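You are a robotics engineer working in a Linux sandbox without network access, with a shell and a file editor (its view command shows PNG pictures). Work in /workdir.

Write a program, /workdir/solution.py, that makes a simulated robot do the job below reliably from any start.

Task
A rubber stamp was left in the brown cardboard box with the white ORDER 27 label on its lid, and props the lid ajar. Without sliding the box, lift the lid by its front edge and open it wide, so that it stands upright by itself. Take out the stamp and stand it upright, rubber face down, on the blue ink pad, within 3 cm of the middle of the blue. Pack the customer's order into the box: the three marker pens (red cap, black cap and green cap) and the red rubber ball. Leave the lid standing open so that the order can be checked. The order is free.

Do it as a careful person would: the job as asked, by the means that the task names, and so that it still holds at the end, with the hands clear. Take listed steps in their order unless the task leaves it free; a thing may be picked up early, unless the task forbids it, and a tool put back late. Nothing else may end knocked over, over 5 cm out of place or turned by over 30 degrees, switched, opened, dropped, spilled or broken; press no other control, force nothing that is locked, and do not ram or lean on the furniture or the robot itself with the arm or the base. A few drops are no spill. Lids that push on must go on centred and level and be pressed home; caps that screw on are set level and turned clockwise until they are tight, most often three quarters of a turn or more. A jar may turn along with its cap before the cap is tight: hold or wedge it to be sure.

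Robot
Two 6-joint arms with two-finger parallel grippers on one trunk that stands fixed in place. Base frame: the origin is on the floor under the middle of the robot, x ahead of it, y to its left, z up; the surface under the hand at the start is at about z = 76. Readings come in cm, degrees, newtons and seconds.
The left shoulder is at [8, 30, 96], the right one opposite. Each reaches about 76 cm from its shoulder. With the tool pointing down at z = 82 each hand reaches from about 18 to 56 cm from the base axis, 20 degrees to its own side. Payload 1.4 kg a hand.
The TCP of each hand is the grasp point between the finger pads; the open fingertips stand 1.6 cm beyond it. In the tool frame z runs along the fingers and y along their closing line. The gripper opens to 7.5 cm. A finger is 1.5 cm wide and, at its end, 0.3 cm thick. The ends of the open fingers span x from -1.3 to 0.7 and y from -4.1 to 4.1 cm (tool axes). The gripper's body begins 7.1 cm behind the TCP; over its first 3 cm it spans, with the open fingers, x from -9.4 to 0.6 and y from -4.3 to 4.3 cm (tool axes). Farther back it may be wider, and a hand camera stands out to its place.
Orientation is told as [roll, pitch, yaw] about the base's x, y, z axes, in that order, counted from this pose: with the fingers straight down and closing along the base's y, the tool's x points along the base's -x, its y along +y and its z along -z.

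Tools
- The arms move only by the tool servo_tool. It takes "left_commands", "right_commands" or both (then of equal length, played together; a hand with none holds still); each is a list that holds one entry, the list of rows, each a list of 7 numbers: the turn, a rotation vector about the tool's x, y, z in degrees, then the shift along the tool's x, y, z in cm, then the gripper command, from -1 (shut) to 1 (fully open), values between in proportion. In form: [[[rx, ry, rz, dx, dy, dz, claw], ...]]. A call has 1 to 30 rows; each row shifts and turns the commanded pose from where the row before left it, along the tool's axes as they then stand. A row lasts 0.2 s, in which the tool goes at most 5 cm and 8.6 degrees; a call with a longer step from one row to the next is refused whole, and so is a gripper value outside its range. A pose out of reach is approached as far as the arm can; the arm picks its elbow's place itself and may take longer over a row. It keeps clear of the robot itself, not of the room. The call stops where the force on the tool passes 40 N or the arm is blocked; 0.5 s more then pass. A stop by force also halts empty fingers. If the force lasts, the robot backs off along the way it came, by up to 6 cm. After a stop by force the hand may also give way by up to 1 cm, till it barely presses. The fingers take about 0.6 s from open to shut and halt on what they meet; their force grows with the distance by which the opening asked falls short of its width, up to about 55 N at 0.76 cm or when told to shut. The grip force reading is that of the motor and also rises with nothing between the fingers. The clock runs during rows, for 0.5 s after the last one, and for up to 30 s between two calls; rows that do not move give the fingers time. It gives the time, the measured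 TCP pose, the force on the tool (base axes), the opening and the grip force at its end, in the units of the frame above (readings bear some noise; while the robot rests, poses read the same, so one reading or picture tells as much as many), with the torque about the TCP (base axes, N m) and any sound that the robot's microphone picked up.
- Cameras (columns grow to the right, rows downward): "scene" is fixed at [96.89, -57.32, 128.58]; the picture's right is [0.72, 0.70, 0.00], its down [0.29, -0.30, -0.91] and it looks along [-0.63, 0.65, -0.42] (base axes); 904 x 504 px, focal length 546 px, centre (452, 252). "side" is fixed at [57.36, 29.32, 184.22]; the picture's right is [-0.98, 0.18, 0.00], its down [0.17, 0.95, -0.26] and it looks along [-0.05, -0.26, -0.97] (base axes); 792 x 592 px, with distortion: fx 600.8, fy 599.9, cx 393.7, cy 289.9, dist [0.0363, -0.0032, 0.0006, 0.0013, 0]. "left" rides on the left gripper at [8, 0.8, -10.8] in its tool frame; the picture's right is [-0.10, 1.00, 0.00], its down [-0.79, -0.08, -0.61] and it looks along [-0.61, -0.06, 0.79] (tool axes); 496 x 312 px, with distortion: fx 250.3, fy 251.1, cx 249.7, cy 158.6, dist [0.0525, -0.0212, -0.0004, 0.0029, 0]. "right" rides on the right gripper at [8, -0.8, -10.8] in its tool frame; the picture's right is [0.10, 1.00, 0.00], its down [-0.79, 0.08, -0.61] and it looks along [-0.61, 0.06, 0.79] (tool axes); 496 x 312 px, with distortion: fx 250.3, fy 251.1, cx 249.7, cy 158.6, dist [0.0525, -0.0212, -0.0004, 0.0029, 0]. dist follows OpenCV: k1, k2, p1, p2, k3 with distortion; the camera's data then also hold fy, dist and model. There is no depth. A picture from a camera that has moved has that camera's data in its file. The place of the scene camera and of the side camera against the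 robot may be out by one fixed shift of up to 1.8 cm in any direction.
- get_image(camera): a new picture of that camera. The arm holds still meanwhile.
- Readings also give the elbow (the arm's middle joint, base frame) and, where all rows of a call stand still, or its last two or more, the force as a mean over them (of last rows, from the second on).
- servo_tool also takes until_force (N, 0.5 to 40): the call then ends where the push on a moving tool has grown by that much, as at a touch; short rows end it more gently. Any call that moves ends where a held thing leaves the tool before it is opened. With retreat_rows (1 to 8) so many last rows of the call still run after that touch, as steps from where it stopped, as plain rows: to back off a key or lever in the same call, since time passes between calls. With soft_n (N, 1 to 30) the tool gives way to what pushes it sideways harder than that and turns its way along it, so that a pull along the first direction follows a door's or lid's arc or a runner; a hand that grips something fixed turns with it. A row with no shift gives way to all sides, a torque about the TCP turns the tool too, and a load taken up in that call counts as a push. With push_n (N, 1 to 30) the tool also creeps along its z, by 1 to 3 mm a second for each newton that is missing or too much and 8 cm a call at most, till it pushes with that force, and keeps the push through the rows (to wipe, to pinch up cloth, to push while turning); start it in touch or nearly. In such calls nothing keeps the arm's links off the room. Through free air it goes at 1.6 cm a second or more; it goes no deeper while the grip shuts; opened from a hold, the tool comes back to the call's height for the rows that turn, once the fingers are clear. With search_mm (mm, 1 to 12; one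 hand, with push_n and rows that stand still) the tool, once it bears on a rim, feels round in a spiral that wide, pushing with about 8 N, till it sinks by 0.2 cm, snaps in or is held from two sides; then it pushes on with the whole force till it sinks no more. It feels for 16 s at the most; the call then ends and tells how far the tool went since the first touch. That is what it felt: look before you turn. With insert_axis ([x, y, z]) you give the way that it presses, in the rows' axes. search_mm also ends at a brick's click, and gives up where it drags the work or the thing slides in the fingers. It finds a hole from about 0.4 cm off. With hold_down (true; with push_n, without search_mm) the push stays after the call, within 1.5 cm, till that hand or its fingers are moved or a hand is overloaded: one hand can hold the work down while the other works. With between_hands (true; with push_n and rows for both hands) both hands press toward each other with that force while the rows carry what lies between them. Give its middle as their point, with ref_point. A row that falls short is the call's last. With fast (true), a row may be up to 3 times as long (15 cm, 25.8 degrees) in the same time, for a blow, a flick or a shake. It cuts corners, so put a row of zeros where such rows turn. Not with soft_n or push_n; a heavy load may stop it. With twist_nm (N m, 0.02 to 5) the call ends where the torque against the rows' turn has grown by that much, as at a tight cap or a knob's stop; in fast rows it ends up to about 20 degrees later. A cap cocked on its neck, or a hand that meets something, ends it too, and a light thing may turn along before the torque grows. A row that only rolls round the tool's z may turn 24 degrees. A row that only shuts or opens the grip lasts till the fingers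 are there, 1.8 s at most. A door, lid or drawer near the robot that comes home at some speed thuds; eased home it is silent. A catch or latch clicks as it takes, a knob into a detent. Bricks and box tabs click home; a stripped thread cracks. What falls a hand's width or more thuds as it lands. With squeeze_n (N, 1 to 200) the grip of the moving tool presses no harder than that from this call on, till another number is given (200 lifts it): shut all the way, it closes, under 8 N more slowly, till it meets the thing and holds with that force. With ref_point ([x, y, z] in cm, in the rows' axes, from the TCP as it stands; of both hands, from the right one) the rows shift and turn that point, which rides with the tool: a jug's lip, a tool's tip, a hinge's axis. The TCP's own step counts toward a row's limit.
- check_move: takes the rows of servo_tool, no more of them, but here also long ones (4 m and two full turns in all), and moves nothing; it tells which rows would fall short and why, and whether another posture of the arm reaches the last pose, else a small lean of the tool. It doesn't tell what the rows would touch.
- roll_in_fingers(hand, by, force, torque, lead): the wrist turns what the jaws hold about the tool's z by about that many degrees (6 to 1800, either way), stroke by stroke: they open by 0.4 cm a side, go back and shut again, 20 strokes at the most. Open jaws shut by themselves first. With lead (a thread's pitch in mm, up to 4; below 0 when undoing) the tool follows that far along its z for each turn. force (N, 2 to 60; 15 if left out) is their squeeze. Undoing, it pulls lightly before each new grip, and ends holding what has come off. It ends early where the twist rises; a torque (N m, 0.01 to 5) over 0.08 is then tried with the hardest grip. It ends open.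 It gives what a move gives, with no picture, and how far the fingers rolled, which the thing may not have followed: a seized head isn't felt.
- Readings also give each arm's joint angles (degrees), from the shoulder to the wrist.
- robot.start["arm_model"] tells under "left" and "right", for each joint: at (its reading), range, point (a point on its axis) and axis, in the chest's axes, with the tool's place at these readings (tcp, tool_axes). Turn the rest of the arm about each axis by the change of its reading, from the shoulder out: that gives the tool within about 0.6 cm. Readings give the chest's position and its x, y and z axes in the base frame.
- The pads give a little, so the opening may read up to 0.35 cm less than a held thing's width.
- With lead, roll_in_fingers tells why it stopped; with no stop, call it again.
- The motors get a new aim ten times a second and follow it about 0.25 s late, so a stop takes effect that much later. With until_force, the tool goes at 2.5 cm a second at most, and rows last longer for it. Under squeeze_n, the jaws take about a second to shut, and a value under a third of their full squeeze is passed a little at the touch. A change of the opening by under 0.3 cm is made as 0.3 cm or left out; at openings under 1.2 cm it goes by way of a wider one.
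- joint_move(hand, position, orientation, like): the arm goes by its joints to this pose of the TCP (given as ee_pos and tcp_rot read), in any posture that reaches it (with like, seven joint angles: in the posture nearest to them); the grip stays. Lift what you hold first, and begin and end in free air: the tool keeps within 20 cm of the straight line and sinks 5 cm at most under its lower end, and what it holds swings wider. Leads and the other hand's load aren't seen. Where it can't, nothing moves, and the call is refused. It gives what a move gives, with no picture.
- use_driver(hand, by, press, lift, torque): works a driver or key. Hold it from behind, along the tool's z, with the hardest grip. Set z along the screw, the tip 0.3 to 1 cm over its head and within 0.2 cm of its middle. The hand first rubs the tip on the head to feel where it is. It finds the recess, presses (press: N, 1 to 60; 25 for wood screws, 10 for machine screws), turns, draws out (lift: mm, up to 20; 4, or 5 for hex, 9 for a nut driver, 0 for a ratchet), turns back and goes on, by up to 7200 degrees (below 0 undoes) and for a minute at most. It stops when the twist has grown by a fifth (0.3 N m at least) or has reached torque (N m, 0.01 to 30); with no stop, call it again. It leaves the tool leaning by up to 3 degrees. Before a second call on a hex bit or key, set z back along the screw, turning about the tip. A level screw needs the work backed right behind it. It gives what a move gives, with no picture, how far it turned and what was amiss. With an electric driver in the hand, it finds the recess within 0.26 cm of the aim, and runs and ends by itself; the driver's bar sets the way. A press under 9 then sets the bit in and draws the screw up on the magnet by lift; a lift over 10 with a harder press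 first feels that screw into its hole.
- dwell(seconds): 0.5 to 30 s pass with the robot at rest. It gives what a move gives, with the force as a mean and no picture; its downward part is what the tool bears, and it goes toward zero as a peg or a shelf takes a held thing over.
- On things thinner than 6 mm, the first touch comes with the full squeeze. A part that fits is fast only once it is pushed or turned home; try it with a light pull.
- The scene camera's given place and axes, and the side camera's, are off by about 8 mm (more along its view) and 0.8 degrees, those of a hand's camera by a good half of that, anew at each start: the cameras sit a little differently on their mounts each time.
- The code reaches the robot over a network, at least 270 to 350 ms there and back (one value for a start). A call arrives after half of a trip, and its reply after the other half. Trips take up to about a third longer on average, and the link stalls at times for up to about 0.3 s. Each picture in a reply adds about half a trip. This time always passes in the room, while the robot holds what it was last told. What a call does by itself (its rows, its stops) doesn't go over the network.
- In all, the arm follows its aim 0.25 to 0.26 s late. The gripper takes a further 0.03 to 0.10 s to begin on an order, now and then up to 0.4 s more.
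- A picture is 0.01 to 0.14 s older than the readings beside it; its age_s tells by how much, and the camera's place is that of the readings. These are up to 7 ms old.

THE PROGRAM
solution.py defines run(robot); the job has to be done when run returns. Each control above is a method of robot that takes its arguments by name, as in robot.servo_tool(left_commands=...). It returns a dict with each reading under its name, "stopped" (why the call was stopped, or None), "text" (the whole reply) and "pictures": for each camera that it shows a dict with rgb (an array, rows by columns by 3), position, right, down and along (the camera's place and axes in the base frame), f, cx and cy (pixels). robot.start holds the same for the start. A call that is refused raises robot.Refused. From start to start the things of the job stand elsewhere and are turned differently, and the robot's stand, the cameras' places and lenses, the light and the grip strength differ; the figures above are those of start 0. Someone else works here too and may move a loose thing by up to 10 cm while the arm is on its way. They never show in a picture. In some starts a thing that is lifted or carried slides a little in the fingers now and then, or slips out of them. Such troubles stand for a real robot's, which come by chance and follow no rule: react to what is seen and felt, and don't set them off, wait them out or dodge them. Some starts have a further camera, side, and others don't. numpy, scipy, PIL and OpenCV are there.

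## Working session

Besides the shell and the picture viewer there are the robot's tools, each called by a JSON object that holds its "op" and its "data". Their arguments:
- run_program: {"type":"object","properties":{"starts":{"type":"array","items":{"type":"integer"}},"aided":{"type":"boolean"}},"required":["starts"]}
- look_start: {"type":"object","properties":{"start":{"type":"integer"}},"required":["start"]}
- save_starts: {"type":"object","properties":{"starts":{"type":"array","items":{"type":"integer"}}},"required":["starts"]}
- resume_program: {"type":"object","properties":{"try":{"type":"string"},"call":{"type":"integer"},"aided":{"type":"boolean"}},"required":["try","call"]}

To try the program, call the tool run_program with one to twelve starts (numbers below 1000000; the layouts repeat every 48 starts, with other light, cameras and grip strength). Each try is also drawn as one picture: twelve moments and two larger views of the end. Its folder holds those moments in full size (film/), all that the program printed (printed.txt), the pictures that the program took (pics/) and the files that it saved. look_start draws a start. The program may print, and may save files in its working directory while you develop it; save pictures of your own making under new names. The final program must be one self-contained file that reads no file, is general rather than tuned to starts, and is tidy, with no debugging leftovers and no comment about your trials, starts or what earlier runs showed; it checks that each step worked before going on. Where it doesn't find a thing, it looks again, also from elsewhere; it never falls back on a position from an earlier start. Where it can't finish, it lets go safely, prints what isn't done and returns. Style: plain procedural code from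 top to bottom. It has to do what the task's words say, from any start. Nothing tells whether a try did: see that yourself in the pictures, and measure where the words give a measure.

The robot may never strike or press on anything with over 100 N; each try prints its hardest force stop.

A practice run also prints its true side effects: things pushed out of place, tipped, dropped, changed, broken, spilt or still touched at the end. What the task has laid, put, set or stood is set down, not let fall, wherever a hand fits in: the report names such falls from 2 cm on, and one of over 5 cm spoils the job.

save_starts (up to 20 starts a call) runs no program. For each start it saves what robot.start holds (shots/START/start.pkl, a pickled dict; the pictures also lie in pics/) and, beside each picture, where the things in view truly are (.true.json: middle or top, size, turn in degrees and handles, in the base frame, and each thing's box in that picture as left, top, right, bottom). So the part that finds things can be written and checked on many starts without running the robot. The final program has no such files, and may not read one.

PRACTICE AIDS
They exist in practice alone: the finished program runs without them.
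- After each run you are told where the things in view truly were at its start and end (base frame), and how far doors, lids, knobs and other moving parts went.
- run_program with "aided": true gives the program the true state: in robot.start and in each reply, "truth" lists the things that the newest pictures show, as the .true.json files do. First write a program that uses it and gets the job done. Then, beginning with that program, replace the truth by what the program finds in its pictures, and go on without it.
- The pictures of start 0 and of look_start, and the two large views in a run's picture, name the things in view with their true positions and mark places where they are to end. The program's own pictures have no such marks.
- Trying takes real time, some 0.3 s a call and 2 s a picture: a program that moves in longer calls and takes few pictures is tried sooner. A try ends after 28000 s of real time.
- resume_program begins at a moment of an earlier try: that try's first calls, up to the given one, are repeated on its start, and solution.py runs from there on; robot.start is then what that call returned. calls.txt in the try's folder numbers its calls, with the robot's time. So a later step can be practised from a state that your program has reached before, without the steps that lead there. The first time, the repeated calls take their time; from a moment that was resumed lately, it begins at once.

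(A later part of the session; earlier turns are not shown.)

```bash
cd /workdir; cat src/f_things.py src/h_plan.py
```

```text
# ---------------------------------------------------------------- finding things in pictures
# A shape is a list of outline samples (where the colour changes), spots of known colour, and balls that fill it.

PENS = ('red pen', 'black pen', 'green pen')
ORDER = ('ball',) + PENS
NAMES = ('pad', 'stamp') + ORDER
KNOB_HEIGHT, PAD_HEIGHT, TRAY_FLOOR = 6.2, 1.45, 0.2

# Least and greatest log(red/green), log(blue/green), log(red/blue) and log(green) of a colour.
COLOURS = {'white': ((-0.1, -0.12, -0.13, 4.2), (0.1, 0.1, 0.16, 9)),
           'red': ((0.33, -0.25, 0.3, 0), (9, 0.2, 9, 9)),
           'green': ((-9, -9, -0.4, 0), (-0.14, -0.12, 0.3, 9)),
           'black': ((-0.09, -0.11, -0.13, 0), (0.12, 0.12, 0.16, 4.85)),
           'ball': ((0.2, -9, 0.45, 0), (9, 0.25, 9, 9)),
           'blue': ((-9, 0.2, -9, 0), (-0.1, 9, -0.42, 9)),
           'wood': ((0.16, -0.8, 0.41, 0), (0.6, -0.21, 1.3, 9)),
           'card': ((0.02, -0.45, 0.15, 0), (0.35, -0.1, 0.7, 9))}

# How a colour stands out from the ground: two sets of weights for the log colours, and the most that any other edge counts.
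CONTRASTS = {'white': (0, 0, 4, -5, 0, 5, -1), 'red': (3, -3, 0) * 2 + (-1,), 'green': (-3, 6, -3) * 2 + (-1,),
             'black': (0,) * 6 + (1,), 'ball': (4, -2, -2, 0, -0.8, -0.8, -1), 'blue': (-3.5, 0, 3.5) * 2 + (-1,),
             'wood': (5, 0, -5) * 2 + (0.7,), 'card': (0,) * 6 + (1,)}


def round_edge(colour, axis, stations, turns=(0, 180), bulge=0.0):
    """Outline samples of a round part at (distance along the axis, radius); turn 90 is the axis' end."""
    return [np.r_[np.multiply(axis, t), axis, r, np.radians(turn), bulge, np.zeros(6), CONTRASTS[colour]]
            for t, r in stations for turn in turns]


def straight_edge(colour, a, b, spacing, faces=(0, 0, 0, 0, 0, 0)):
    """Samples of an edge; with the normals of its two faces, it counts only where it bounds the view of the part."""
    P, D, _ = wire([(a, b, UP)], spacing)
    return [np.r_[p, d, 0, 0, 0, faces, CONTRASTS[colour]] for p, d in zip(P, D)]


def brick_edges(colour, middle, half, spacing):
    rows, axes = [], np.eye(3)
    for i, j, k in ((0, 1, 2), (1, 2, 0), (2, 0, 1)):
        for a, b in itertools.product((-1, 1), repeat=2):
            centre = middle + (a * axes[j] + b * axes[k]) * half
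            if half[i] > 0.5:
                rows += straight_edge(colour, centre - axes[i] * half, centre + axes[i] * half, spacing, np.r_[a * axes[j], b * axes[k]])
    return rows


def make_shape(outline, spots, balls=(), rests=(), yaws=(0,), plain=1.0):
    """Rests are the turns and heights in which the thing can lie; plain is the share of it that is sure to show its colour."""
    return {'outline': np.array(outline), 'spots': [(colour, np.array(P, float)) for colour, P in spots], 'plain': plain,
            'balls': np.array(balls, float), 'rests': rests, 'yaws': np.array(yaws, float)}


def pen_shape(colour):
    """x runs along the pen towards its cap."""
    x = [1, 0, 0]
    outline = (round_edge('white', x, [(t, 0.87) for t in np.linspace(-5.4, 1.5, 7)])
               + round_edge('white', x, [(-5.9, 0)], (270, 270), 0.87) + round_edge('white', x, [(2.0, 0)], (90, 90), 0.9)
               + round_edge(colour, x, [(t, 0.93) for t in (2.7, 3.7, 4.7, 5.7)]) + round_edge(colour, x, [(5.85, 0.9)], (60, 120)))
    spots = [('white', [(t, 0, 0.4) for t in (0, -1.2, -3.5, -4.6, 1)]), (colour, [(t, 0, 0.3) for t in (3, 3.8, 4.6, 5.4, 6)])]
    return make_shape(outline, spots, [(t, 0, 0, 0.92) for t in np.linspace(-5.85, 5.85, 11)],
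                      [(np.eye(3), 0.9)], range(0, 360, 10))


def stamp_shape():
    """The origin is the middle of the knob, z runs from the rubber to the knob and x along the block."""
    outline = (round_edge('wood', UP, [(0, 1.53)], range(-22, 203, 22)) + round_edge('wood', UP, [(-1.4, 1.2), (-2.3, 0.85), (-3.3, 0.7)])
               + brick_edges('wood', np.array([0, 0, -5.12]), np.array([3.0, 1.42, 0.72]), 1.1))
    spots = [('wood', [(0, 0, 0), (0.6, 0, 0), (-0.6, 0, 0), (0, 0.6, 0), (0, -0.6, 0), (0, 0, -1.5)]),
             ('wood', [(x, y, -4.6) for x in (-2.2, -1.2, 1.2, 2.2) for y in (-0.7, 0.7)])]
    balls = [(0, 0, 0, 1.55), (0, 0, -1.5, 1.2), (0, 0, -3, 0.8)] + [(x, y, -5.3, 0.9) for x in (-2.2, -0.75, 0.75, 2.2) for y in (-0.6, 0.6)]
    return make_shape(outline, spots, balls, [(np.eye(3), KNOB_HEIGHT), (rot([90, 0, 0]), 1.52), (rot([0, 109, 0]), 1.52)], range(0, 360, 15))


def tray_shape():
    x, y, z = TRAY_FRONT, TRAY_HALF, TRAY_WALL
    edges = [([x, -10, 0], [x, 10, 0])]
    for k in (-1, 1):
        edges += [([x, k * 2.4, z], [x, k * 10.2, z]), ([-19.5, k * y, z - 0.15], [-2.7, k * y, z - 0.15]),
                  ([-22.5, k * y, 0], [-1.5, k * y, 0]), ([x, k * y, 0.3], [x, k * y, z - 0.5]), ([-2.2, k * y, 5.1], [-0.4, k * y, 1])]
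    return make_shape([row for a, b in edges for row in straight_edge('card', a, b, 1.5)],
                      [('card', [(u, v, 2) for u in (-21, -15, -9, -3) for v in (-8.5, 0, 8.5)])])


def lid_shape():
    edges = [([LID_FRONT, -11, LID_TOP], [LID_FRONT, 11, LID_TOP]), (LID_EDGE - [0, 9.3, 0], LID_EDGE + [0, 9.3, 0])]
    for k in (-1, 1):
        corner = LID_CORNER * [1, k, 1]
        edges += [([LID_FRONT, k * LID_HALF, LID_TOP], [-8, k * LID_HALF, LID_TOP]), ([-21.7, k * LID_SKIRT, 0.41], [-8, k * LID_SKIRT, 0.41]),
                  (LID_EDGE + [0, k * 9.6, 0], corner), ([-21.7, k * LID_SKIRT, 0.41], corner), (corner, [LID_FRONT, k * LID_HALF, LID_TOP])]
    return make_shape([row for a, b in edges for row in straight_edge('card', a, b, 1.3)],
                      [('card', [(-23, y, z) for y in (-9, -6, 0, 6, 9) for z in (1.5, 5.5)])])


SHAPES = {name: pen_shape(name.split()[0]) for name in PENS}
SHAPES['stamp'], SHAPES['tray'], SHAPES['lid'] = stamp_shape(), tray_shape(), lid_shape()
SHAPES['ball'] = make_shape(round_edge('ball', [0.6, 0.64, 0.48], [(0, 2.25)], range(0, 360, 15)),
                            [('ball', 1.9 * unit(list(itertools.product((-1, 0, 1), repeat=3))))], [(0, 0, 0, 2.25)], [(np.eye(3), 2.25)], plain=0.45)
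SHAPES['pad'] = make_shape(brick_edges('blue', np.zeros(3), np.array([4.8, 2.9, 0.02]), 1.0),
                           [('blue', [(x, y, 0) for x in (0, -3.5, 3.5) for y in (0, -1.8, 1.8)])], (), [(np.eye(3), PAD_HEIGHT)], range(0, 180, 10))


def screened(blocks, origin, P):
    """Which points lie behind a block, seen from the origin."""
    behind = np.zeros(P.shape[:-1], bool)
    P = P - 0.7 * unit(P - origin)
    for T, half, rounding in blocks:
        a, half = apply(T, origin), half + rounding
        d = apply(T, P) - a + 1e-9
        near, far = (-half * np.sign(d) - a) / d, (half * np.sign(d) - a) / d
        behind |= np.maximum(near.max(-1), 0) < np.minimum(far.min(-1), 1)
    return behind


def overlaps(balls, origins, P):
    """Which lines of sight through the points meet one of the balls."""
    centres = balls[:, :3] - origins
    along = unit(P - origins) @ np.swapaxes(centres, -1, -2)
    return ((centres ** 2).sum(-1)[:, None] - along ** 2 < balls[:, 3] ** 2).any(-1)


def colours_at(cam, P):
    """Balanced log colours at points (poses by samples), and which of them the picture shows."""
    if 'log' not in cam:
        gain = np.exp(-np.median(S['casts'].get(cam['name'], [np.zeros(3)]), 0))
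        cam['log'] = np.log(np.minimum(cam['rgb'] * gain, 255 * gain.min()) + 12).astype(np.float32)
    uv = project(cam, P).astype(np.float32)
    found = [cv2.remap(cam['log'], part[..., 0], part[..., 1], cv2.INTER_LINEAR) for part in np.array_split(uv, len(uv) // 30000 + 1)]
    return np.concatenate(found), in_view(cam, uv, 1)


def has_colour(L, colour):
    low, high = COLOURS[colour]
    features = L @ np.array([[1, -1, 0], [0, -1, 1], [1, 0, -1], [0, 1, 0]]).T
    return np.clip(0.5 + np.minimum(features - low, high - features).min(-1) / 0.06, 0, 1)


def judge(cam, shape, T, step, screens):
    """For poses T: the score, the share of the outline in view, how well that is marked, and the worst colour match."""
    rows, origin = shape['outline'], cam['T'][:3, 3]
    centre, axis, radius, turn, bulge, one, two, first, second, most = np.split(rows, [3, 6, 7, 8, 9, 12, 15, 18, 21], axis=1)
    sight = centre - apply(inv(T), origin[None])
    step = np.maximum(step, 1.3 * np.linalg.norm(sight, axis=-1, keepdims=True) / cam['K'][0, 0])
    sight = unit(sight)
    side = unit(np.cross(axis, sight))
    out = np.cos(turn) * side + np.sin(turn) * np.cross(sight, side)
    out *= np.where((out * (one + two)).sum(-1, keepdims=True) < 0, -1, 1)
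    counts = (sight * one).sum(-1) * (sight * two).sum(-1) <= 0
    edge = centre + radius * out + bulge * np.cross(axis, side)
    if shape is SHAPES['stamp']:
        counts &= ~overlaps(shape['balls'], apply(inv(T), origin[None]), edge + 0.35 * out)
    (inner, shown), (outer, beside) = (colours_at(cam, apply(T, edge + k * step * out)) for k in (-1, 1))
    shown &= beside & counts & ~screened(screens, origin, apply(T, edge))
    change = inner - outer
    plain = np.abs(change).mean(-1) * 4 + np.abs(change[..., 0] - change[..., 2]) * 4
    marked = np.max([(change * first).sum(-1), (change * second).sum(-1), np.minimum(plain, most[:, 0])], 0).clip(-0.5, 1)
    score = (np.where(shown, marked, 0.35) * counts).sum(1) / counts.sum(1)
    worst = np.ones(len(T))
    for colour, P in shape['spots']:
        L, seen = colours_at(cam, apply(T, P))
        seen &= ~screened(screens, origin, apply(T, P))
        match = np.minimum(np.where(seen, has_colour(L, colour), 0.45).mean(1) / shape['plain'], 1)
        score += 0.7 * match / len(shape['spots'])
        worst = np.minimum(worst, match)
    return score, shown.sum(1) / counts.sum(1), (marked * shown).sum(1) / np.maximum(shown.sum(1), 1), worst


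def sharpen(cam, shape, poses, spread, screens, step=0.45):
    """Close in on the best of poses(x), starting round x = 0; returns the pose and its verdict."""
    pick, x, spread = np.random.default_rng(2), np.zeros(len(spread)), np.array(spread, float)
    for _ in range(8):
        tries = x + spread * pick.normal(size=(160, len(x)))
        best = tries[np.argsort(-judge(cam, shape, poses(tries), step, screens)[0])[:14]]
        x, spread, step = best.mean(0), 0.3 * spread + 0.7 * best.std(0), max(0.13, 0.8 * step)
    T = poses(x[None])
    return T[0], [v[0] for v in judge(cam, shape, T, 0.35, screens)]


def ring(centre, radius):
    return centre + np.vstack([np.zeros(3), rot(np.arange(0, 360, 30)[:, None] * UP) @ [radius, 0, 0]])


def slid(T):
    """Poses near T, shifted in x and y and turned about the vertical."""
    return lambda x: pose(rot(x[:, 2:] * UP) @ T[:3, :3], T[:3, 3] + x * [1, 1, 0])


def in_tray(P, margin=0.0):
    Q = apply(inv(S['box']), P)
    return (Q[..., 0] > TRAY_FRONT + margin) & (Q[..., 0] < -margin) & (np.abs(Q[..., 1]) < TRAY_HALF - margin)


def support(P):
    """Height of what a thing stands on at these places."""
    z = TABLE + TRAY_FLOOR * in_tray(P)
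    if 'pad' in S['things']:
        z = z + PAD_HEIGHT * (np.abs(apply(inv(S['things']['pad']), P)[..., :2]) < [5.5, 3.6]).all(-1)
    return z


def screens_for(cam, name=None):
    """What may stand between this camera and the thing that is looked for."""
    screens = box_blocks() + [b for hand in SIDE if hand != cam['hand'] for b in arm_blocks(hand)]
    screens += [b for tall in ('stamp', 'ball') if tall != name and tall in S['things'] for b in thing_blocks(tall, S['things'][tall])]
    for hand in SIDE:
        if S[hand]['holds'] not in (None, name):
            screens += thing_blocks(S[hand]['holds'], where(hand) @ inv(S[hand]['grip']))
    return screens


def convincing(verdict, share, marked=0.84, colour=0.55):
    return verdict[1] > share and verdict[2] > marked and verdict[3] > colour


def find(cam, name, centre, reach, share=0.55):
    """The pose of a thing that rests within reach of the centre, or None; a wide search asks for a better match."""
    shape, screens = SHAPES[name], screens_for(cam, name)
    steps = np.arange(-reach, reach + 0.1, 0.5)
    grid = np.stack(np.broadcast_arrays(centre[0] + steps[:, None], centre[1] + steps, 0.0), -1).reshape(-1, 3)
    allowed = (grid[:, 0] > 15) | (np.abs(grid[:, 1]) > 42)
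    for spot in [] if cam['hand'] else S['empty'].get(name, []):
        allowed &= np.linalg.norm(grid[:, :2] - spot[:2], axis=1) > 4
    grid = grid[allowed]
    ground, found = (TABLE if name == 'pad' else support(grid)), []
    for R, height in shape['rests'] if len(grid) else ():
        grid[:, 2] = ground + height
        L, shown = colours_at(cam, grid[:, None] + ring(np.zeros(3), {'pad': 2.5, 'ball': 1.2}.get(name, 0))[::3])
        P = grid[((has_colour(L, shape['spots'][0][0]) > 0.5) & shown).any(1) | (reach < 3)]
        T = pose(rot(shape['yaws'][:, None] * UP) @ R, P[:, None]).reshape(-1, 4, 4)
        for colour, spots in shape['spots'][::-1]:
            if len(T):
                L, shown = colours_at(cam, apply(T, spots[::2]))
                T = T[np.where(shown, has_colour(L, colour), 0.5).mean(1) > 0.45 * shape['plain']]
        if not len(T):
            continue
        T = T[np.random.default_rng(3).permutation(len(T))[:30000]]
        score = np.concatenate([judge(cam, shape, part, 0.5, screens)[0] for part in np.array_split(T, len(T) // 3000 + 1)])
        for _ in range(2):
            best = T[score.argmax()]
            if score.max() > 0.75:
                found.append(sharpen(cam, shape, slid(best), (0.4, 0.4, 6), screens))
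            score[np.linalg.norm(T[:, :3, 3] - best[:3, 3], axis=1) < 2] = 0
    last = S['things'].get(name)
    if last is not None:
        found.append(sharpen(cam, shape, slid(last), (0.35, 0.35, 3), screens))
        found[-1][1][0] += 0.04
    found.sort(key=lambda f: -f[1][0] - 0.1 * f[0][2, 2])
    found and dbg('find', name, cam['name'], *[(T[:3, 3].round(1), round(yaw_of(T)), np.array(v)) for T, v in found[:1]])  # dbg
    return next((T for T, verdict in found if convincing(verdict, share, *((0.72, 0.4) if reach < 3 else ()))), None)


# ---------------------------------------------------------------- planning where to grasp and where to set down

# The point of the tool frame that goes to the thing's middle, the openings to choose from, the widths of a good grip, the squeeze.
GRIPS = {'ball': ((-0.1, 0, 0.5), (7.0, 6.0), (3.6, 4.9), 22), 'stamp': ((-0.1, 0, 0.3), (6.0,), (1.0, 3.4), 40)}
GRIPS.update({name: ((-0.1, 0, 1.05), (4.4, 3.2), (1.2, 2.3), 30) for name in PENS})
LET_GO = 1.4
PEN_LANES, BALL_LANES = (2.3, -1.2, -4.7), (6.6, 7.0)


def above_ground(T, opening, ground, gap=0.25):
    """Raise tool poses just as far as the fingertips need."""
    tips = [(x, y, z) for x, z in ((0.7, 1.65), (-0.6, 1.65), (-3.4, -1.7)) for y in (-opening / 2 - 0.3, opening / 2 + 0.3)]
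    rise = np.maximum(ground + gap - apply(T, tips)[..., 2].min(-1), 0)
    return shifted(T, rise[..., None] * UP), rise


def lift_height(P):
    return np.where(in_tray(P), TRAY_WALL + 2.0, 4.5)


def backed(T, distance):
    return shifted(T, -distance * T[..., :3, 2])


def stand_off(T):
    """From where the hand camera has a last good look at a thing and its neighbours."""
    return shifted(backed(T, 7), 2 * UP)


def posture_cost(hand, T, ends):
    """Cost of tool poses by their lean and by how near they and the ends of their ways are to the joint limits."""
    room = np.min([slack(hand, stop) for stop in [T] + ends], 0)
    lean = np.degrees(np.arccos(np.clip(-T[:, 2, 2], -1, 1))) / 30 + np.abs(T[:, 2, 1]) * 8
    return np.where(room > 2, np.maximum(14 - room, 0) / 5 + lean + np.abs(joints(hand, T)[:, 5]) / 150, np.inf)


def crowding_cost(gap, least=0.35, wanted=1.8):
    return np.where(gap > least, 3 * np.maximum(wanted - gap, 0) ** 1.5, np.inf)


def arm_gap(hand, T, ends, opening, blocks):
    stops = [T] + [shifted(T, (end - T)[:, :3, 3] * part) for end in ends for part in (0.3, 0.65, 1)]
    return np.min([clearance(hand, stop, opening, blocks, landing=True) for stop in stops], 0)


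def grasp_options(hand, name, T, count=5000):
    """Tool poses that grasp a thing at T, their openings and their costs."""
    pick, (point, openings, _, _) = np.random.default_rng(4), GRIPS[name]
    heading, middle = pick.uniform(0, 360, count), np.tile(T[:3, 3], (count, 1))
    shift = pick.choice([0, 0, -1.5, 1.5, -3], count) * (name in PENS)
    if name in PENS or (name == 'stamp' and T[2, 2] < 0.7):
        axis = T[:3, 0] if name in PENS else T[:3, 2]
        heading = np.degrees(np.arctan2(axis[1], axis[0])) + 180 * pick.integers(2, size=count)
        middle += shift[:, None] * axis
    lean = pick.normal(0, 9, (count, 1)).clip(-22, 22) * rot(heading[:, None] * UP)[:, :, 0]
    R = rot(lean) @ tool_axes(heading, pick.uniform(-42, 68, count), 0)
    options, blocks = [], scene_blocks(name) + robot_blocks(hand, True)
    for rank, opening in enumerate(openings):
        G, rise = above_ground(pose(R, middle - R @ point), opening, support(T[:3, 3]))
        ends = [stand_off(G), shifted(G, lift_height(T[:3, 3]) * UP)]
        cost = posture_cost(hand, G, ends) + np.where(rise < 0.55, 3 * rise, np.inf) + np.abs(shift) / 2 + rank
        ok = np.flatnonzero(np.isfinite(cost))[:500]
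        if len(ok):
            cost = cost[ok] + crowding_cost(arm_gap(hand, G[ok], [end[ok] for end in ends], opening, blocks))
            options += [option for option in zip(G[ok], itertools.repeat(opening), cost) if np.isfinite(option[2])]
    return options


def relay_spots(pick, count):
    """Places on the open bench between the things that are known to stand on it, and their costs."""
    corners = apply(S['box'], [[x, y, 0] for x in (TRAY_FRONT, 0) for y in (-TRAY_HALF, TRAY_HALF)])
    hull = cv2.convexHull(np.vstack([corners] + S['bench'])[:, :2].astype(np.float32))
    P = np.c_[pick.uniform(25, 60, count), pick.uniform(-16, 16, count), np.zeros(count)]
    inside = np.array([cv2.pointPolygonTest(hull, tuple(p[:2]), True) for p in P])
    far = np.max([np.linalg.norm((P - arm_root(hand))[:, :2], axis=1) for hand in SIDE], 0)
    return P, np.where((inside > 0) & ~in_tray(P, -3), np.maximum(far - 44, 0) / 4 + np.maximum(4 - inside, 0), np.inf)


def tray_spots(name, pick, count):
    """Places and turns in the tray, and their costs: the ball keeps to its side, the pens to three lanes beside it."""
    B, stray = S['box'], pick.random(count) < 0.3
    side = np.sign(apply(inv(B), S['things'].get('ball', np.eye(4))[:3, 3])[1] + 1e-6)
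    lanes = np.array(PEN_LANES if name in PENS else BALL_LANES)
    y = np.where(stray, pick.uniform(-8.5, 8.5, count), pick.choice(lanes, count) + pick.normal(0, 0.2, count))
    turn = pick.normal(0, np.where(stray, 35, 6))
    cost = np.minimum(3 * np.abs(y[:, None] - lanes).min(1) + (turn / 7) ** 2 * (name in PENS), 9)
    return (apply(B, np.c_[pick.uniform(TRAY_FRONT + 2, -4, count), side * y, np.zeros(count)]),
            yaw_of(B) + turn + (180 * pick.integers(2, size=count) if name in PENS else pick.uniform(0, 360, count)), cost)


def targets_for(name, goal, T, count):
    """Poses in which a thing may be set down in the tray, on the pad or on the bench, and their costs."""
    pick = np.random.default_rng(5)
    if goal == 'tray':
        P, yaw, cost = tray_spots(name, pick, count)
    elif goal == 'pad':
        turn = pick.normal(0, 30, count)
        P, cost = np.tile(S['things']['pad'][:3, 3], (count, 1)), (np.abs(turn) / 25) ** 2
        yaw = yaw_of(S['things']['pad']) + turn + 180 * pick.integers(2, size=count)
    else:
        (P, cost), yaw = relay_spots(pick, count), pick.uniform(0, 360, count)
    R = rot(yaw[:, None] * UP)
    if name in PENS:
        R = R @ rot(pick.normal(0, 14, (count, 1)) * [1, 0, 0] + [np.degrees(np.arctan2(T[2, 1], T[2, 2])), 0, 0])
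    elif name == 'ball':
        R = R @ rot(pick.normal(0, 22, (count, 3))) @ T[:3, :3]
    P[:, 2] = support(P) + SHAPES[name]['rests'][0][1]
    targets, balls = pose(R, P), SHAPES[name]['balls']
    gap = gap_to(scene_blocks(name, goal), apply(targets, balls[:, :3]), balls[:, 3])
    front = gap_to(tray_blocks()[:1], apply(targets, balls[:, :3]), balls[:, 3])
    cost = cost + {'tray': crowding_cost(gap, 0.7, 1.5) + crowding_cost(front, 1.2, 2.8) / 2, 'pad': 0,
                   'bench': crowding_cost(gap, 1.5, 4) / 3}[goal]
    return targets[np.isfinite(cost)], cost[np.isfinite(cost)]


def placings(hand, name, goal, T, grips, costs, opening):
    """Ways to set down a thing that is now at T with one of the grips, cheapest first: cost, grip, tool pose, target."""
    targets, target_costs = targets_for(name, goal, T, 2500 if len(grips) > 1 else 15000)
    if not len(targets) or not len(grips):
        return []
    pairs = np.random.default_rng(6).permutation(len(grips) * len(targets))[:40000]
    i, j = pairs % len(grips), pairs // len(grips)
    tool, rise = above_ground(targets[j] @ grips[i], opening, support(targets[j, :3, 3]), 0.2)
    over = shifted(tool, lift_height(tool[:, :3, 3])[:, None] * UP)
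    cost = costs[i] + target_costs[j] + posture_cost(hand, tool, [over]) + np.where(rise < 1.0, 2 * rise, np.inf)
    ranked = np.argsort(cost)[:np.isfinite(cost).sum()]
    ok = np.r_[ranked[:600], ranked[600::len(ranked) // 1000 + 1]]
    if not len(ok):
        return []
    cost = cost[ok] + crowding_cost(arm_gap(hand, tool[ok], [over[ok]], opening, scene_blocks(name) + robot_blocks(hand, True)), 0.5)
    return [(cost[k], i[ok[k]], tool[ok[k]], targets[j[ok[k]]]) for k in np.argsort(cost)[:40] if np.isfinite(cost[k])]


def carries(hand, name, goal, T):
    """Ways for one hand to bring a thing from T to the goal, cheapest first."""
    options = grasp_options(hand, name, T)
    if not options:
        return []
    grasps, openings, costs = (np.array(part) for part in zip(*options))
    found = placings(hand, name, goal, T, inv(T) @ grasps, costs, sum(GRIPS[name][2]) / 2 + LET_GO + 0.2)
    return [{'cost': cost, 'hand': hand, 'goal': goal, 'grasp': grasps[i], 'opening': openings[i], 'target': target}
            for cost, i, _, target in found]


def plan_move(name):
    """The cheapest way to bring a thing to its goal, if need be by setting it down for the other hand first."""
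    T, goal = S['things'][name], 'pad' if name == 'stamp' else 'tray'
    plans = [plan for hand in SIDE for plan in carries(hand, name, goal, T)[:1]]
    if min([plan['cost'] for plan in plans], default=np.inf) > 9:
        for hand in SIDE:
            for first in carries(hand, name, 'bench', T)[:40:8]:
                for second in [c for h in SIDE for c in carries(h, name, goal, first['target'])[:1]]:
                    plans.append(dict(first, cost=first['cost'] + second['cost'] + (7 if name == 'ball' else 3)))
    if not plans:
        raise Trouble('no way to bring the %s to the %s' % (name, goal))
    return min(plans, key=lambda plan: plan['cost'])
```

```bash
cd /workdir; cat src/i_look.py src/j_carry.py src/z_run.py
```

```text
# ---------------------------------------------------------------- looking round

def nearest_hand(P):
    return min(SIDE, key=lambda hand: np.linalg.norm(P - arm_root(hand)))


def view(hand, target, points, distances=(24, 36), variety=0):
    """A picture of the points from as steep as can be, taken with this hand; variety asks for another side."""
    far = max(0.0, np.linalg.norm((target - arm_root(hand))[:2]) - 60)
    T, shown = viewpoints(hand, target, points, (distances[0] + far / 2, distances[1] + far))
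    if not len(T):
        raise Trouble('no place to look from for the %s hand' % hand)
    eyes = (T @ eye(hand))[:, :3, 3]
    sight = unit(eyes - target)
    merit = 100 * shown + 45 * sight[:, 2] + 25 * variety * sight[:, 1] - np.abs(joints(hand, T) - read_joints(hand)).max(1) / 8
    best = max(np.argsort(-merit)[:80], key=lambda k: merit[k] - 100 * screened(box_blocks(), eyes[k], points).mean())
    if width(hand) < OPEN - 0.3:
        set_fingers(hand, OPEN)
    travel(hand, T[best])
    return look(hand)


def outline_of(name):
    return apply(S['things'][name], SHAPES[name]['outline'][:, :3])


def track(cam, name, share):
    """A known thing's pose in this picture, or None. A flat view tells little about distance, so that is kept from before."""
    last = S['things'][name]
    sight = unit((last - cam['T'])[:3, 3])
    trust, away = min(1.6 * sight[2] ** 2, 1.0), unit(sight * [1, 1, 0])
    T = find(cam, name, last[:3, 3], 2.5, share)
    if T is None:
        return find(cam, name, last[:3, 3], 13, 0.7) if trust > 0.5 else None
    farther = (T - last)[:3, 3] @ away
    if abs(farther) > 2.5 or abs(T[2, 2] - last[2, 2]) > 0.5 and name == 'stamp':
        return T if trust > 0.5 else None
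    if name == 'stamp' and trust < 0.5:
        T = pose(last[:3, :3], T[:3, 3])
    return shifted(T, (trust - 1) * farther * away)


def refresh(cam, wanted, names=None):
    """Update the things that this picture shows at or near their places; returns whether the wanted one is among them."""
    shown = []
    for name in names or list(S['things']):
        last = S['things'][name]
        sight = cam['T'][:3, 3] - last[:3, 3]
        if name == wanted or (np.linalg.norm(sight) < 70 * unit(sight)[2] and in_view(cam, project(cam, outline_of(name))).mean() > 0.7):
            T = track(cam, name, 0.4 if name == wanted else 0.7)
            if T is not None and (name != 'pad' or name == wanted or gone_from(name, T, last) > 1.5):
                S['things'][name] = T
                shown.append(name)
    return wanted in shown


def discover(cam, names, centre, reach):
    for name in names:
        T = None if name in S['things'] else find(cam, name, centre, reach, 0.65)
        if T is not None:
            S['things'][name] = T


def confirm(name, hand=None):
    """Look at a thing from close by, and forget it if it is not there."""
    P = S['things'][name][:3, 3]
    for hand, variety in [(hand, 0)] * bool(hand) + [(nearest_hand(P), variety) for variety in (0, 2, -2)]:
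        park(other(hand))
        if refresh(view(hand, P, np.vstack([ring(P, 8), outline_of(name)]), variety=variety), name):
            return True
    S['empty'].setdefault(name, []).append(P)
    del S['things'][name]
    return False


def within_reach(P):
    return np.linalg.norm((P - arm_root(nearest_hand(P)))[:2]) < 76


def survey(names):
    """Find things that are not known: with the fixed cameras, then by going over the bench with the hand cameras."""
    def missing():
        return [name for name in names if name not in S['things']]
    B = S['box']
    if missing():
        park_both()
        for camera_name in sorted(S['fixed'], reverse=True):
            cam = look(camera_name)
            for name in missing():
                discover(cam, [name], apply(B, [-12, 0, 0]), 14)
                discover(cam, [name], apply(B, [-15, 10, 0]), 60)
                if name in S['things'] and not within_reach(S['things'][name][:3, 3]):
                    del S['things'][name]
    spots = [(-12, 0)] * int(S['lid'] > 60) + [(-24, -20), (-26, 24), (-24, 48), (-32, 0), (-6, 26), (-6, -22), (-4, 50), (-22, 64)]
    for variety, (x, y) in itertools.product((0, 1), spots):
        P = apply(B, [x, y, 1])
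        if missing():
            hand = nearest_hand(P)
            park(other(hand))
            cam = view(hand, P, ring(P, 8 if in_tray(P) else 13), (28, 40), variety * (-SIDE[hand]))
            discover(cam, missing(), P, 28)
    return missing()


def tray_in(cam, reach, marked=0.84):
    """The box frame from the open tray in a picture, searched within reach of its last place, or None."""
    shape, screens = SHAPES['tray'], screens_for(cam)[len(tray_blocks()):]
    middle, steps = pose(np.eye(3), [TRAY_FRONT / 2, 0, 0]), np.arange(-reach, reach + 0.1, 0.75)
    turns = np.linspace(-2 * reach, 2 * reach, int(reach) + 1)
    T = slid(S['box'] @ middle)(np.array(list(itertools.product(steps, steps, turns)))) @ inv(middle)
    score = np.concatenate([judge(cam, shape, part, 0.55, screens)[0] for part in np.array_split(T, len(T) // 1500 + 1)])
    T, verdict = sharpen(cam, shape, lambda x: slid(T[score.argmax()] @ middle)(x) @ inv(middle), (0.4, 0.4, 1.5), screens)
    dbg('tray', cam['name'], reach, untwist(inv(S['box']) @ T)[2:5], np.array(verdict))
    return T if verdict[1] > (0.5 if reach else 0.25) and verdict[2] > marked else None


def box_shift(B):
    corners = [[x, y, 0] for x in (TRAY_FRONT, 0) for y in (-TRAY_HALF, TRAY_HALF)]
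    return np.linalg.norm(apply(B, corners) - apply(S['box'], corners), axis=1).max()


def move_box(B):
    """Note a new place of the box and of what is in it."""
    for name, T in S['things'].items():
        if in_tray(T[:3, 3]):
            S['things'][name] = B @ inv(S['box']) @ T
    S['box'] = B


def follow_tray():
    """Note a new place of the tray if the fixed cameras clearly show one; returns whether they did."""
    cams = []
    for name in sorted(S['fixed'], reverse=True):
        cams.append(look(name))
        B = tray_in(cams[-1], 0, 0.74)
        if B is not None and box_shift(B) < 1.8:
            return False
    for cam in cams:
        B = tray_in(cam, 12)
        if B is not None and box_shift(B) > 2:
            move_box(B)
            return True
    return False


def lidded_box_in(cam):
    """The box frame from the nearly shut box in a picture, or None."""
    fit, B = spot_box(cam)
    if fit is None:
        return None
    B = cam['T'] @ inv(fit['T']) @ B
    middle = apply(B @ hinge(LID_AJAR), LABEL_MIDDLE)
    sight = middle - cam['T'][:3, 3]
    shift = sight * (S['box'][2, 3] - B[2, 3]) / sight[2]
    return level(*(B[:3, 3] + shift)[:2], yaw_of(B), S['box'][2, 3])


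def relocate_box():
    """Find the box and the angle of its lid afresh."""
    def pictures():
        for name in sorted(S['fixed'], reverse=True):
            yield look(name)
        for variety in (0, 1, -1):
            middle = apply(S['box'], [-14, 0, 5])
            yield view(nearest_hand(middle), middle, ring(middle, 17), (34, 48), variety)
    park_both()
    for cam in pictures():
        B = lidded_box_in(cam) if S['lid'] < 60 else None
        if B is not None:
            S['box'], S['lid'] = B, LID_AJAR
            if cam['hand']:
                return
        else:
            B = tray_in(cam, 12)
            if B is not None:
                S['box'] = B
                return check_lid(nearest_hand(B[:3, 3]))
    raise Trouble('the box is not to be seen')


# ---------------------------------------------------------------- picking up and setting down

def gone_from(name, A, B):
    """How far the ends of a thing lie apart in two poses."""
    ends = np.array([[0, 0, 0]] + {'ball': [], 'pad': [], 'stamp': [[0, 0, -KNOB_HEIGHT]]}.get(name, [[6, 0, 0], [-6, 0, 0]]), float)
    return np.linalg.norm(apply(A, ends) - apply(B, ends), axis=1).max()


def grasp_moved(name, grasp, A, B):
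    """The grasp, planned for a thing at A, carried over to the thing at B."""
    if name in PENS:
        return B @ inv(A) @ grasp
    return shifted(grasp, B[:3, 3] - A[:3, 3])


def reach_for(name):
    """Bring a hand round a thing, following it with the hand camera; returns the plan."""
    def anything_moved():
        return any(gone_from(n, T, S['things'].get(n, T)) > 1.5 for n, T in planned_for.items()
                   if n == name or np.linalg.norm((S['things'].get(n, T) - plan['grasp'])[:3, 3]) < 14)

    def grasp():
        return grasp_moved(name, plan['grasp'], planned_for[name], S['things'][name])

    def still_there():
        return (refresh(look(hand), name) or false_alarm) and not anything_moved()
    seen_by, doubt, false_alarm = nearest_hand(S['things'][name][:3, 3]), False, False
    for _ in range(6):
        plan, planned_for = plan_move(name), dict(S['things'])
        hand = plan['hand']
        dbg('plan', name, hand, plan['goal'], plan['cost'], plan['opening'], 'tilt', np.degrees(np.arccos(-plan['grasp'][2, 2])))
        park(other(hand))
        if hand != seen_by:
            if not confirm(name, hand):
                raise Trouble('the %s is not where it was' % name)
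            seen_by, false_alarm, doubt = hand, doubt and not anything_moved(), False
            if anything_moved():
                continue
            park(other(hand))
        if width(hand) < OPEN - 0.3:
            set_fingers(hand, OPEN)
        travel(hand, stand_off(grasp()))
        if still_there():
            must(glide(hand, backed(grasp(), 3.2), 0.9, opening=plan['opening']))
            settle(hand, backed(grasp(), 3.2), 0.25, 2)
            if still_there():
                must(glide(hand, grasp(), 0.6))
                settle(hand, grasp(), 0.2, 3)
                return plan
            must(glide(hand, stand_off(plan['grasp'])))
        seen_by, doubt = None, not anything_moved()
    raise Trouble('the %s cannot be got between the fingers' % name)


def holding(hand, name):
    return GRIPS[name][2][0] < width(hand) < GRIPS[name][2][1]


def centred(name, G):
    """A thing's pose in the tool frame once the fingers have closed on it."""
    G = shifted(G, [0, -G[1, 3], 0])
    if name in PENS:
        G[:3, :3] = rot(np.degrees(np.cross(G[:3, 0], unit(G[:3, 0] * [1, 0, 1])))) @ G[:3, :3]
    return G


def pick_up(hand, name):
    arm, T = S[hand], S['things'][name]
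    set_fingers(hand, 0, squeeze_n=GRIPS[name][3])
    dbg('closed', width(hand), S['reply'][hand + '_finger_force'])
    if not holding(hand, name):
        raise Trouble('the fingers have missed the %s' % name)
    arm['holds'], arm['grip'], arm['taken'] = name, inv(centred(name, inv(where(hand)) @ T)), T
    del S['things'][name]
    rebase(hand)
    must(glide(hand, shifted(aimed(hand), lift_height(T[:3, 3]) * UP), 0.8))


def check_grip(hand, cam):
    """See how the thing now sits between the fingers; returns whether it has slid."""
    arm, name = S[hand], S[hand]['holds']
    if not holding(hand, name):
        raise Trouble('the %s has slipped out of the fingers' % name)
    tool, pivot = where(hand), pose(np.eye(3), GRIPS[name][0])
    x = np.array(list(itertools.product(np.arange(-12, 13) / 5, np.arange(-6, 10) / 5, [0] if name == 'ball' else range(-42, 43, 3))))
    T = tool @ pivot @ pose(rot(x[:, 2:] * [0, 1, 0]), x[:, [0, 0, 1]] * [1, 0, 1]) @ inv(pivot) @ inv(arm['grip'])
    score, *verdict = judge(cam, SHAPES[name], T, 0.22, [])
    size = np.linalg.norm(x * [1, 1, 0.08], axis=1)
    best, verdict = np.argmax(score - 0.1 * size), np.transpose([score] + verdict)
    dbg('grip', name, width(hand), x[best], verdict[best], verdict[size.argmin()])
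    if score[best] < score[size.argmin()] + (0.35 if name in PENS else 0.2) or not convincing(verdict[best], 0.35, 0.8):
        return False
    arm['grip'] = inv(T[best]) @ tool
    return True


def follow_pad(cam):
    """Note a new place of the pad if this picture or a fixed camera shows one; returns whether it did."""
    last = S['things']['pad']
    if find(cam, 'pad', last[:3, 3], 1, 0.25) is not None:
        return False
    for name in sorted(S['fixed'], reverse=True):
        T = find(look(name), 'pad', last[:3, 3], 13, 0.5)
        if T is not None:
            moved = gone_from('pad', T, last) > 1.5
            S['things']['pad'] = T if moved else last
            return moved
    return False


def put_down(hand, goal):
    """Carry what the hand holds to the goal, or to the bench if its grip does not allow that, and let go."""
    arm, name = S[hand], S[hand]['holds']
    check_grip(hand, look(hand))
    for _ in range(5):
        for place in (goal, 'bench'):
            ways = placings(hand, name, place, arm['taken'], arm['grip'][None], np.zeros(1), width(hand) + LET_GO + 0.2)
            if ways:
                break
        else:
            raise Trouble('no place to set down the %s' % name)
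        cost, _, tool, target = ways[0]
        dbg('place', name, place, cost, untwist(inv(S['box']) @ target)[2:], 'tilt', np.degrees(np.arccos(-tool[2, 2])))
        over = shifted(tool, lift_height(target[:3, 3]) * UP)
        travel(hand, over, 2.0)
        cam = look(hand)
        if not (check_grip(hand, cam) or (place == 'tray' and follow_tray()) or (place == 'pad' and follow_pad(cam))):
            break
    sag = apply(tool @ inv(arm['grip']), SHAPES[name]['balls'][:, :3])[:, 2] - SHAPES[name]['balls'][:, 3]
    tool = above_ground(shifted(tool, (support(target[:3, 3]) + 0.1 - sag.min()) * UP), width(hand), support(target[:3, 3]), 0.15)[0]
    must(glide(hand, shifted(tool, UP), 0.7))
    settle(hand, shifted(tool, UP), 0.2, 3)
    must(glide(hand, tool, 0.3))
    dbg('down', (where(hand) - tool)[:3, 3])
    let_go(hand)
    S['things'][name] = target
    must(glide(hand, over, 0.7))
    return place


def let_go(hand):
    set_fingers(hand, min(width(hand) + LET_GO, OPEN))
    wait(0.5)
    S[hand]['holds'] = None


def back_off(hand):
    """After a step has failed: set down what is still held, get clear and park."""
    name = S[hand]['holds']
    wait(0.5)
    rebase(hand)
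    if name is not None and holding(hand, name):
        if not attempt(put_down, hand, 'bench') and S[hand]['holds'] and holding(hand, name):
            lower_load(hand)
    S[hand]['holds'] = None
    if width(hand) < 4:
        set_fingers(hand, width(hand) + LET_GO)
    T = where(hand)
    ways = [end for end in (backed(T, 7), stand_off(T), shifted(T, 7 * UP)) if slack(hand, end) > 0]
    if ways and clearance(hand, T, width(hand), scene_blocks()) < 3:
        glide(hand, max(ways, key=lambda end: clearance(hand, line(T, end), width(hand), scene_blocks()).clip(None, 2).mean()), 0.8)


def recover():
    """Bring both hands empty to their parking places, as far as that can be done."""
    for hand in SIDE:
        attempt(back_off, hand)
    if not attempt(park_both):
        for hand in SIDE:
            attempt(rise_and_park, hand)


def rise_and_park(hand):
    for lift in ((12, 4), (6, 10), (2, 14)):
        T = raised(hand, where(hand), *lift)
        if T is not None and where(hand)[2, 3] < TABLE + 30 and attempt(glide, hand, T):
            break
    park(hand)


def lower_load(hand):
    """Set the load down right where it is."""
    balls, T = load_of(hand), where(hand)
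    drop = (apply(T, balls[:, :3])[:, 2] - balls[:, 3]).min() - support(T[:3, 3])
    follow(hand, line(T, shifted(T, -drop * UP), 0.5), until_force=12)
    let_go(hand)


def bring(name):
    """Move a thing to its goal or a step nearer to it, and look at where it has come to rest."""
    park_both()
    plan = reach_for(name)
    pick_up(plan['hand'], name)
    put_down(plan['hand'], plan['goal'])
    confirm(name)


# ---------------------------------------------------------------- the job

def take_over(robot):
    start = robot.start
    S.clear()
    S.update(robot=robot, reply=start, box=None, lid=LID_AJAR, things={}, empty={}, casts={}, bench=[],
             free=[np.array(start[hand + '_ee_pos'], float) for hand in SIDE],
             fixed={name: np.zeros(6) for name in start['pictures'] if name not in SIDE})
    for hand in SIDE:
        cam = camera(start['pictures'][hand])
        S[hand] = {'offset': np.zeros(6), 'base': np.zeros(3), 'opening': OPEN, 'holds': None, 'lens': cam, 'pictures': [cam['rgb']]}
        S[hand]['seat'] = inv(read_tool(start, hand)) @ cam['T']
        rebase(hand, 0.0)
        fit_mount(hand)


def measure_up():
    """Find the box and calibrate arms and cameras on it; it must stand still meanwhile."""
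    S['views'] = []
    find_box()
    park_both()
    for hand in ('left', 'right'):
        calibrate(hand)
        park(hand)
    for name in {cam['name'] for cam, _, _ in S['views']} - set(SIDE):
        B = lidded_box_in(look(name))
        dbg('still', name, B is not None and box_shift(B))
        if B is not None and box_shift(B) > 2:
            raise Trouble('the box has been moved')


def prepare():
    for _ in range(3):
        if attempt(measure_up):
            survey(('pad',) + ORDER)
            S['bench'] = [T[:3, 3] for T in S['things'].values()]
            return
        recover()
    raise Trouble('the box cannot be measured')


def done(name):
    """Whether a thing, as last seen, is where it belongs."""
    T = S['things'].get(name)
    if T is None or (name == 'stamp' and 'pad' not in S['things']):
        return False
    if name == 'stamp':
        return T[2, 2] > 0.9 and np.linalg.norm((T - S['things']['pad'])[:2, 3]) < 2.0
    return in_tray(outline_of(name), -0.5).all()


def see_to(name):
    """Find a thing and its goal, look at both from close by and bring it there."""
    needed = ['pad'] * (name == 'stamp') + [name]
    for thing in needed:
        if survey([thing]) or not confirm(thing):
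            raise Trouble('the %s is not to be seen' % thing)
    if not done(name):
        bring(name)


def move_things(failures):
    for _ in range(25):
        left = [name for name in failures if not done(name) and failures[name] < 5]
        if not left:
            return
        name = min(left, key=lambda name: failures[name] // 2)
        if not attempt(see_to, name):
            failures[name] += 1
            recover()


def inspect():
    """Look over the finished work once more."""
    follow_tray()
    for name in ('pad', 'stamp'):
        if name in S['things']:
            confirm(name)
    middle = apply(S['box'], [TRAY_FRONT / 2, 0, 1])
    hand = nearest_hand(middle)
    park(other(hand))
    cam = view(hand, middle, ring(middle, 9))
    for name in ORDER:
        if name in S['things'] and not refresh(cam, name, [name]):
            confirm(name)
    check_lid(hand)


def left_undone():
    jobs = {'open the lid wide': S['lid'] >= LID_UPRIGHT - 5, 'stand the stamp on the pad': done('stamp')}
    jobs.update({'pack the ' + name: done(name) for name in ORDER})
    return [job for job, finished in jobs.items() if not finished]


def do_job():
    prepare()
    failures = dict.fromkeys(('stamp',) + ORDER, 0)
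    for _ in range(3):
        if S['lid'] < LID_UPRIGHT:
            open_lid()
        move_things(failures)
        if not attempt(inspect):
            recover()
        elif S['lid'] >= LID_UPRIGHT and not left_undone():
            return


def run(robot):
    take_over(robot)
    attempt(do_job)
    recover()
    undone = left_undone()
    print('Not done: ' + ', '.join(undone) if undone else 'The lid stands open, the stamp is on the pad and the order is packed.')
    dbg('undone', undone)
```

```bash
cd /workdir; cat dev/sum.sh; ls runs | tail -20; ls runs/015_start1; grep -n -i -B25 -A12 "missed the green" runs/015_start1/out.txt | cut -c1-220
```

```text
# sum.sh run... : short log
for r in "$@"; do for d in /workdir/runs/$r*; do echo "== $d"; grep -v ' find \| view \| tray \(left\|right\) 0\| miss 0\.[012]\| closed \| close \| down \| grip .*\[0\. 0\. 0\.\]' $d/out.txt | sed 's/  */ /g; s/[()]//g' | cut -c1-${W:-130} | head -${N:-70}; done; done
013_start0
013_start14
013_start28
013_start8
014_start1
014_start10
014_start11
014_start13
014_start5
014_start6
014_start7
014_start9
015_start1
015_start12
015_start15
015_start18
015_start20
015_start27
015_start30
015_start9
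calls.txt
film
film.png
log.pkl
out.txt
pics
printed.txt
solution.py
states.pkl
104-[162 411s] find black pen right (([52.5 9.9 76.9]) -115 ([1.73 1.   0.99 1.  ]))
105-[165 418s] closed 1.56 29.1
106-[167 420s] grip black pen 1.56 [ 0.  -0.4  0. ] [1.32 0.46 0.92 1.  ] [1.18 0.46 0.77 0.8 ]
107-[167 420s] place black pen tray 2.71 [178.27 -13.    -0.97   0.99] tilt 27.19
108-[169 428s] grip black pen 1.56 [-0.4  0.4  0. ] [1.32 0.43 0.98 1.  ] [1.2  0.43 0.86 0.8 ]
109-[170 428s] tray side 0 [0.21 0.57 0.75] [1.16 0.54 0.98 0.68]
110-[172 435s] down [ 0.06 -0.14  0.12]
111-[178 447s] find green pen right (([ 46.4 -35.  76.9]) 0 ([1.67 0.89 1.   1.  ]))
112-[178 447s] find ball right (([57.1 -8.8 78.4]) -76 ([1.72 1.   0.98 1.  ]))
113-[178 447s] find red pen right (([ 57.9 -19.6 77.1]) 0 ([1.74 1.   1.   1.  ]))
114-[178 447s] find black pen right (([ 58.6 -16.1 77.1]) 179 ([1.74 1.   1.   1.  ]))
115-[180 452s] find green pen right (([ 46.3 -34.8 76.9]) -1 ([1.74 1.   1.   1.  ]))
116-[180 452s] find ball right (([57.  -8.9 78.4]) -71 ([1.36 0.42 1.   1.  ]))
117-[180 452s] find ball right (([57.  -8.9 78.4]) -71 ([1.36 0.42 1.   1.  ]))
118-[180 452s] find red pen right (([ 57.7 -19.6 77.1]) 1 ([1.74 1.   1.   1.  ]))
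119-[180 452s] find black pen right (([ 58.3 -16.1 77.1]) 178 ([1.74 1.   1.   1.  ]))
120-[181 457s] plan green pen right tray 7.11 4.4 tilt 26.11
121-[183 460s] find green pen right (([ 46.2 -34.8 76.9]) -1 ([1.69 0.93 1.   1.  ]))
122-[186 465s] find green pen right (([ 49.1 -35.6 76.9]) -47 ([0.77 0.57 0.25 0.45]))
123-[186 465s] find green pen right (([ 44.8 -45.5 76.9]) -22 ([1.62 1.   0.92 1.  ]))
124-[187 469s] plan green pen right tray 7.11 4.4 tilt 26.11
125-[190 474s] find green pen right (([ 44.5 -45.6 76.9]) -24 ([1.74 1.   1.   1.  ]))
126-[192 478s] find green pen right (([ 44.7 -45.6 76.9]) -24 ([1.69 0.93 0.99 1.  ]))
127-[194 482s] find green pen right (([ 44.6 -45.4 76.9]) -23 ([1.66 1.   0.92 1.  ]))
128-[199 490s] closed 0.0 0.0
129:[199 490s] TROUBLE see_to the fingers have missed the green pen
130-[208 508s] find green pen right (([ 44.6 -45.4 76.9]) -24 ([1.74 1.   1.   1.  ]))
131-[209 512s] plan green pen right tray 7.12 4.4 tilt 26.11
132-[211 515s] find green pen right (([ 44.7 -45.4 76.9]) -24 ([1.71 1.   0.97 1.  ]))
133-[215 521s] find green pen right (([ 44.8 -45.2 76.9]) -23 ([1.66 1.   0.92 1.  ]))
134-[217 527s] closed 1.56 26.6
135-[219 530s] grip green pen 1.56 [-0.2  0.2 -3. ] [1.32 0.46 0.93 0.99] [1.27 0.46 0.98 0.8 ]
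136-[219 530s] place green pen tray 4.3 [  0.23 -11.14   2.12   0.99] tilt 26.39
137-[221 537s] grip green pen 1.56 [ 0.  0. -3.] [1.2  0.46 0.82 0.8 ] [1.17 0.46 0.81 0.73]
138-[222 537s] tray side 0 [-0.26  0.45  0.2 ] [1.18 0.59 1.   0.63]
139-[225 545s] down [-0.03  0.03 -0.02]
140-[231 556s] find ball right (([57.1 -8.8 78.4]) -74 ([1.72 1.   0.98 1.  ]))
141-[231 556s] find red pen right (([ 57.8 -19.5 77.1]) 1 ([1.73 1.   0.99 1.  ]))
```

```bash
cd /workdir; sed -n '190,222p' runs/015_start1/calls.txt | cut -c1-260; cat dev/hooks.py; cat dev/t15.py | head -50
```

```text
190 474.2 s get_image
191 477.7 s servo_tool
192 478.1 s get_image
193 481.5 s servo_tool
194 481.8 s get_image
195 484.7 s servo_tool
196 485.7 s servo_tool
197 486.7 s servo_tool
198 487.7 s servo_tool
199 490.5 s servo_tool
200 491.8 s dwell
201 493.2 s servo_tool
202 497.5 s servo_tool
203 498.8 s dwell
204 500.2 s servo_tool
205 503.2 s servo_tool
206 505.1 s servo_tool
207 508.1 s servo_tool
208 508.4 s get_image
209 511.7 s servo_tool
210 515.2 s servo_tool
211 515.5 s get_image
212 518.8 s servo_tool
213 520.2 s servo_tool
214 521.2 s servo_tool
215 521.5 s get_image
216 524.7 s servo_tool
217 527.1 s servo_tool
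218 529.7 s servo_tool
219 530.0 s get_image
220 536.6 s servo_tool
221 536.9 s get_image
222 537.5 s get_image


# ---- development only
import pickle as _pk, traceback as _tb, time as _tm
_LOG = []; _OUT = []; _CAMS = []
np.set_printoptions(suppress=True, precision=2, linewidth=200)
def dbg(*a):
    _OUT.append('[%d %.0fs] ' % (len(_LOG), S['reply']['time']) + ' '.join(str(round(x, 2) if isinstance(x, float) else x) for x in a).replace('np.float64', '').replace('np.int64', '').replace('array', '').replace(',  ', ' ').replace(', ', ' '))
class _Rec:
    def __init__(s, r): s.r = r; s.start = r.start; s.Refused = r.Refused
    def __getattr__(s, n):
        def call(**k):
            out = getattr(s.r, n)(**k)
            _LOG.append((n, k, dict(out)))
            if out.get('stopped'): dbg('STOPPED', out['stopped'])
            for l in out['text'].split('\n'):
                if 'sound' in l.lower() or 'heard' in l.lower(): dbg('SOUND', l)
            return out
        return call
def _state():
    o = {k: v for k, v in S.items() if k not in ('robot', 'views', 'reply')}
    for h in SIDE: o[h] = {k: v for k, v in S[h].items() if k not in ('pictures', 'lens')}
    return _pk.dumps(o)
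_look = look
def look(name):
    cam = _look(name); _CAMS.append((len(_LOG), _state())); return cam
_run = run
def run(robot):
    t = _tm.process_time()
    try: _run(_Rec(robot))
    except Exception:
        _OUT.append(_tb.format_exc()); print(_tb.format_exc()[-600:])
    _OUT.append('cpu %.0f' % (_tm.process_time() - t))
    open('out.txt', 'w').write('\n'.join(_OUT) + '\n')
    _pk.dump((dict(robot.start), _LOG), open('log.pkl', 'wb'))
    _pk.dump(dict(_CAMS), open('states.pkl', 'wb'))
# t15.py run:name:calls ... : overlay of estimate after this look (green) and the one before (magenta)
exec(open('/workdir/dev/replay.py').read())
import sys
ims=[]
def dbg(*a): S['v']=a[3][2]
for arg in sys.argv[1:]:
  run,name,calls=arg.split(':'); R=Run(run); name=name.replace('_',' ')
  for n in [n for n in sorted(R.states) if any(int(a.split("-")[0])<=n<=int(a.split("-")[-1]) for a in calls.split(','))]:
    c=R.cam(n); T0=S['things'].get(name); S['v']=''
    T=find(c,name,T0[:3,3],2.5,.4)
    if T is None: T=find(c,name,T0[:3,3],13,.7)
    ims.append(zoom(c,[outline_px(c,SHAPES[name],x) for x in (T if T is not None else T0,T0)],T0[:3,3],6 if name=='ball' else 9,t=f"{n} {S['v']} {'' if T is not None else 'NONE'}"))
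sheet(ims,4)
```

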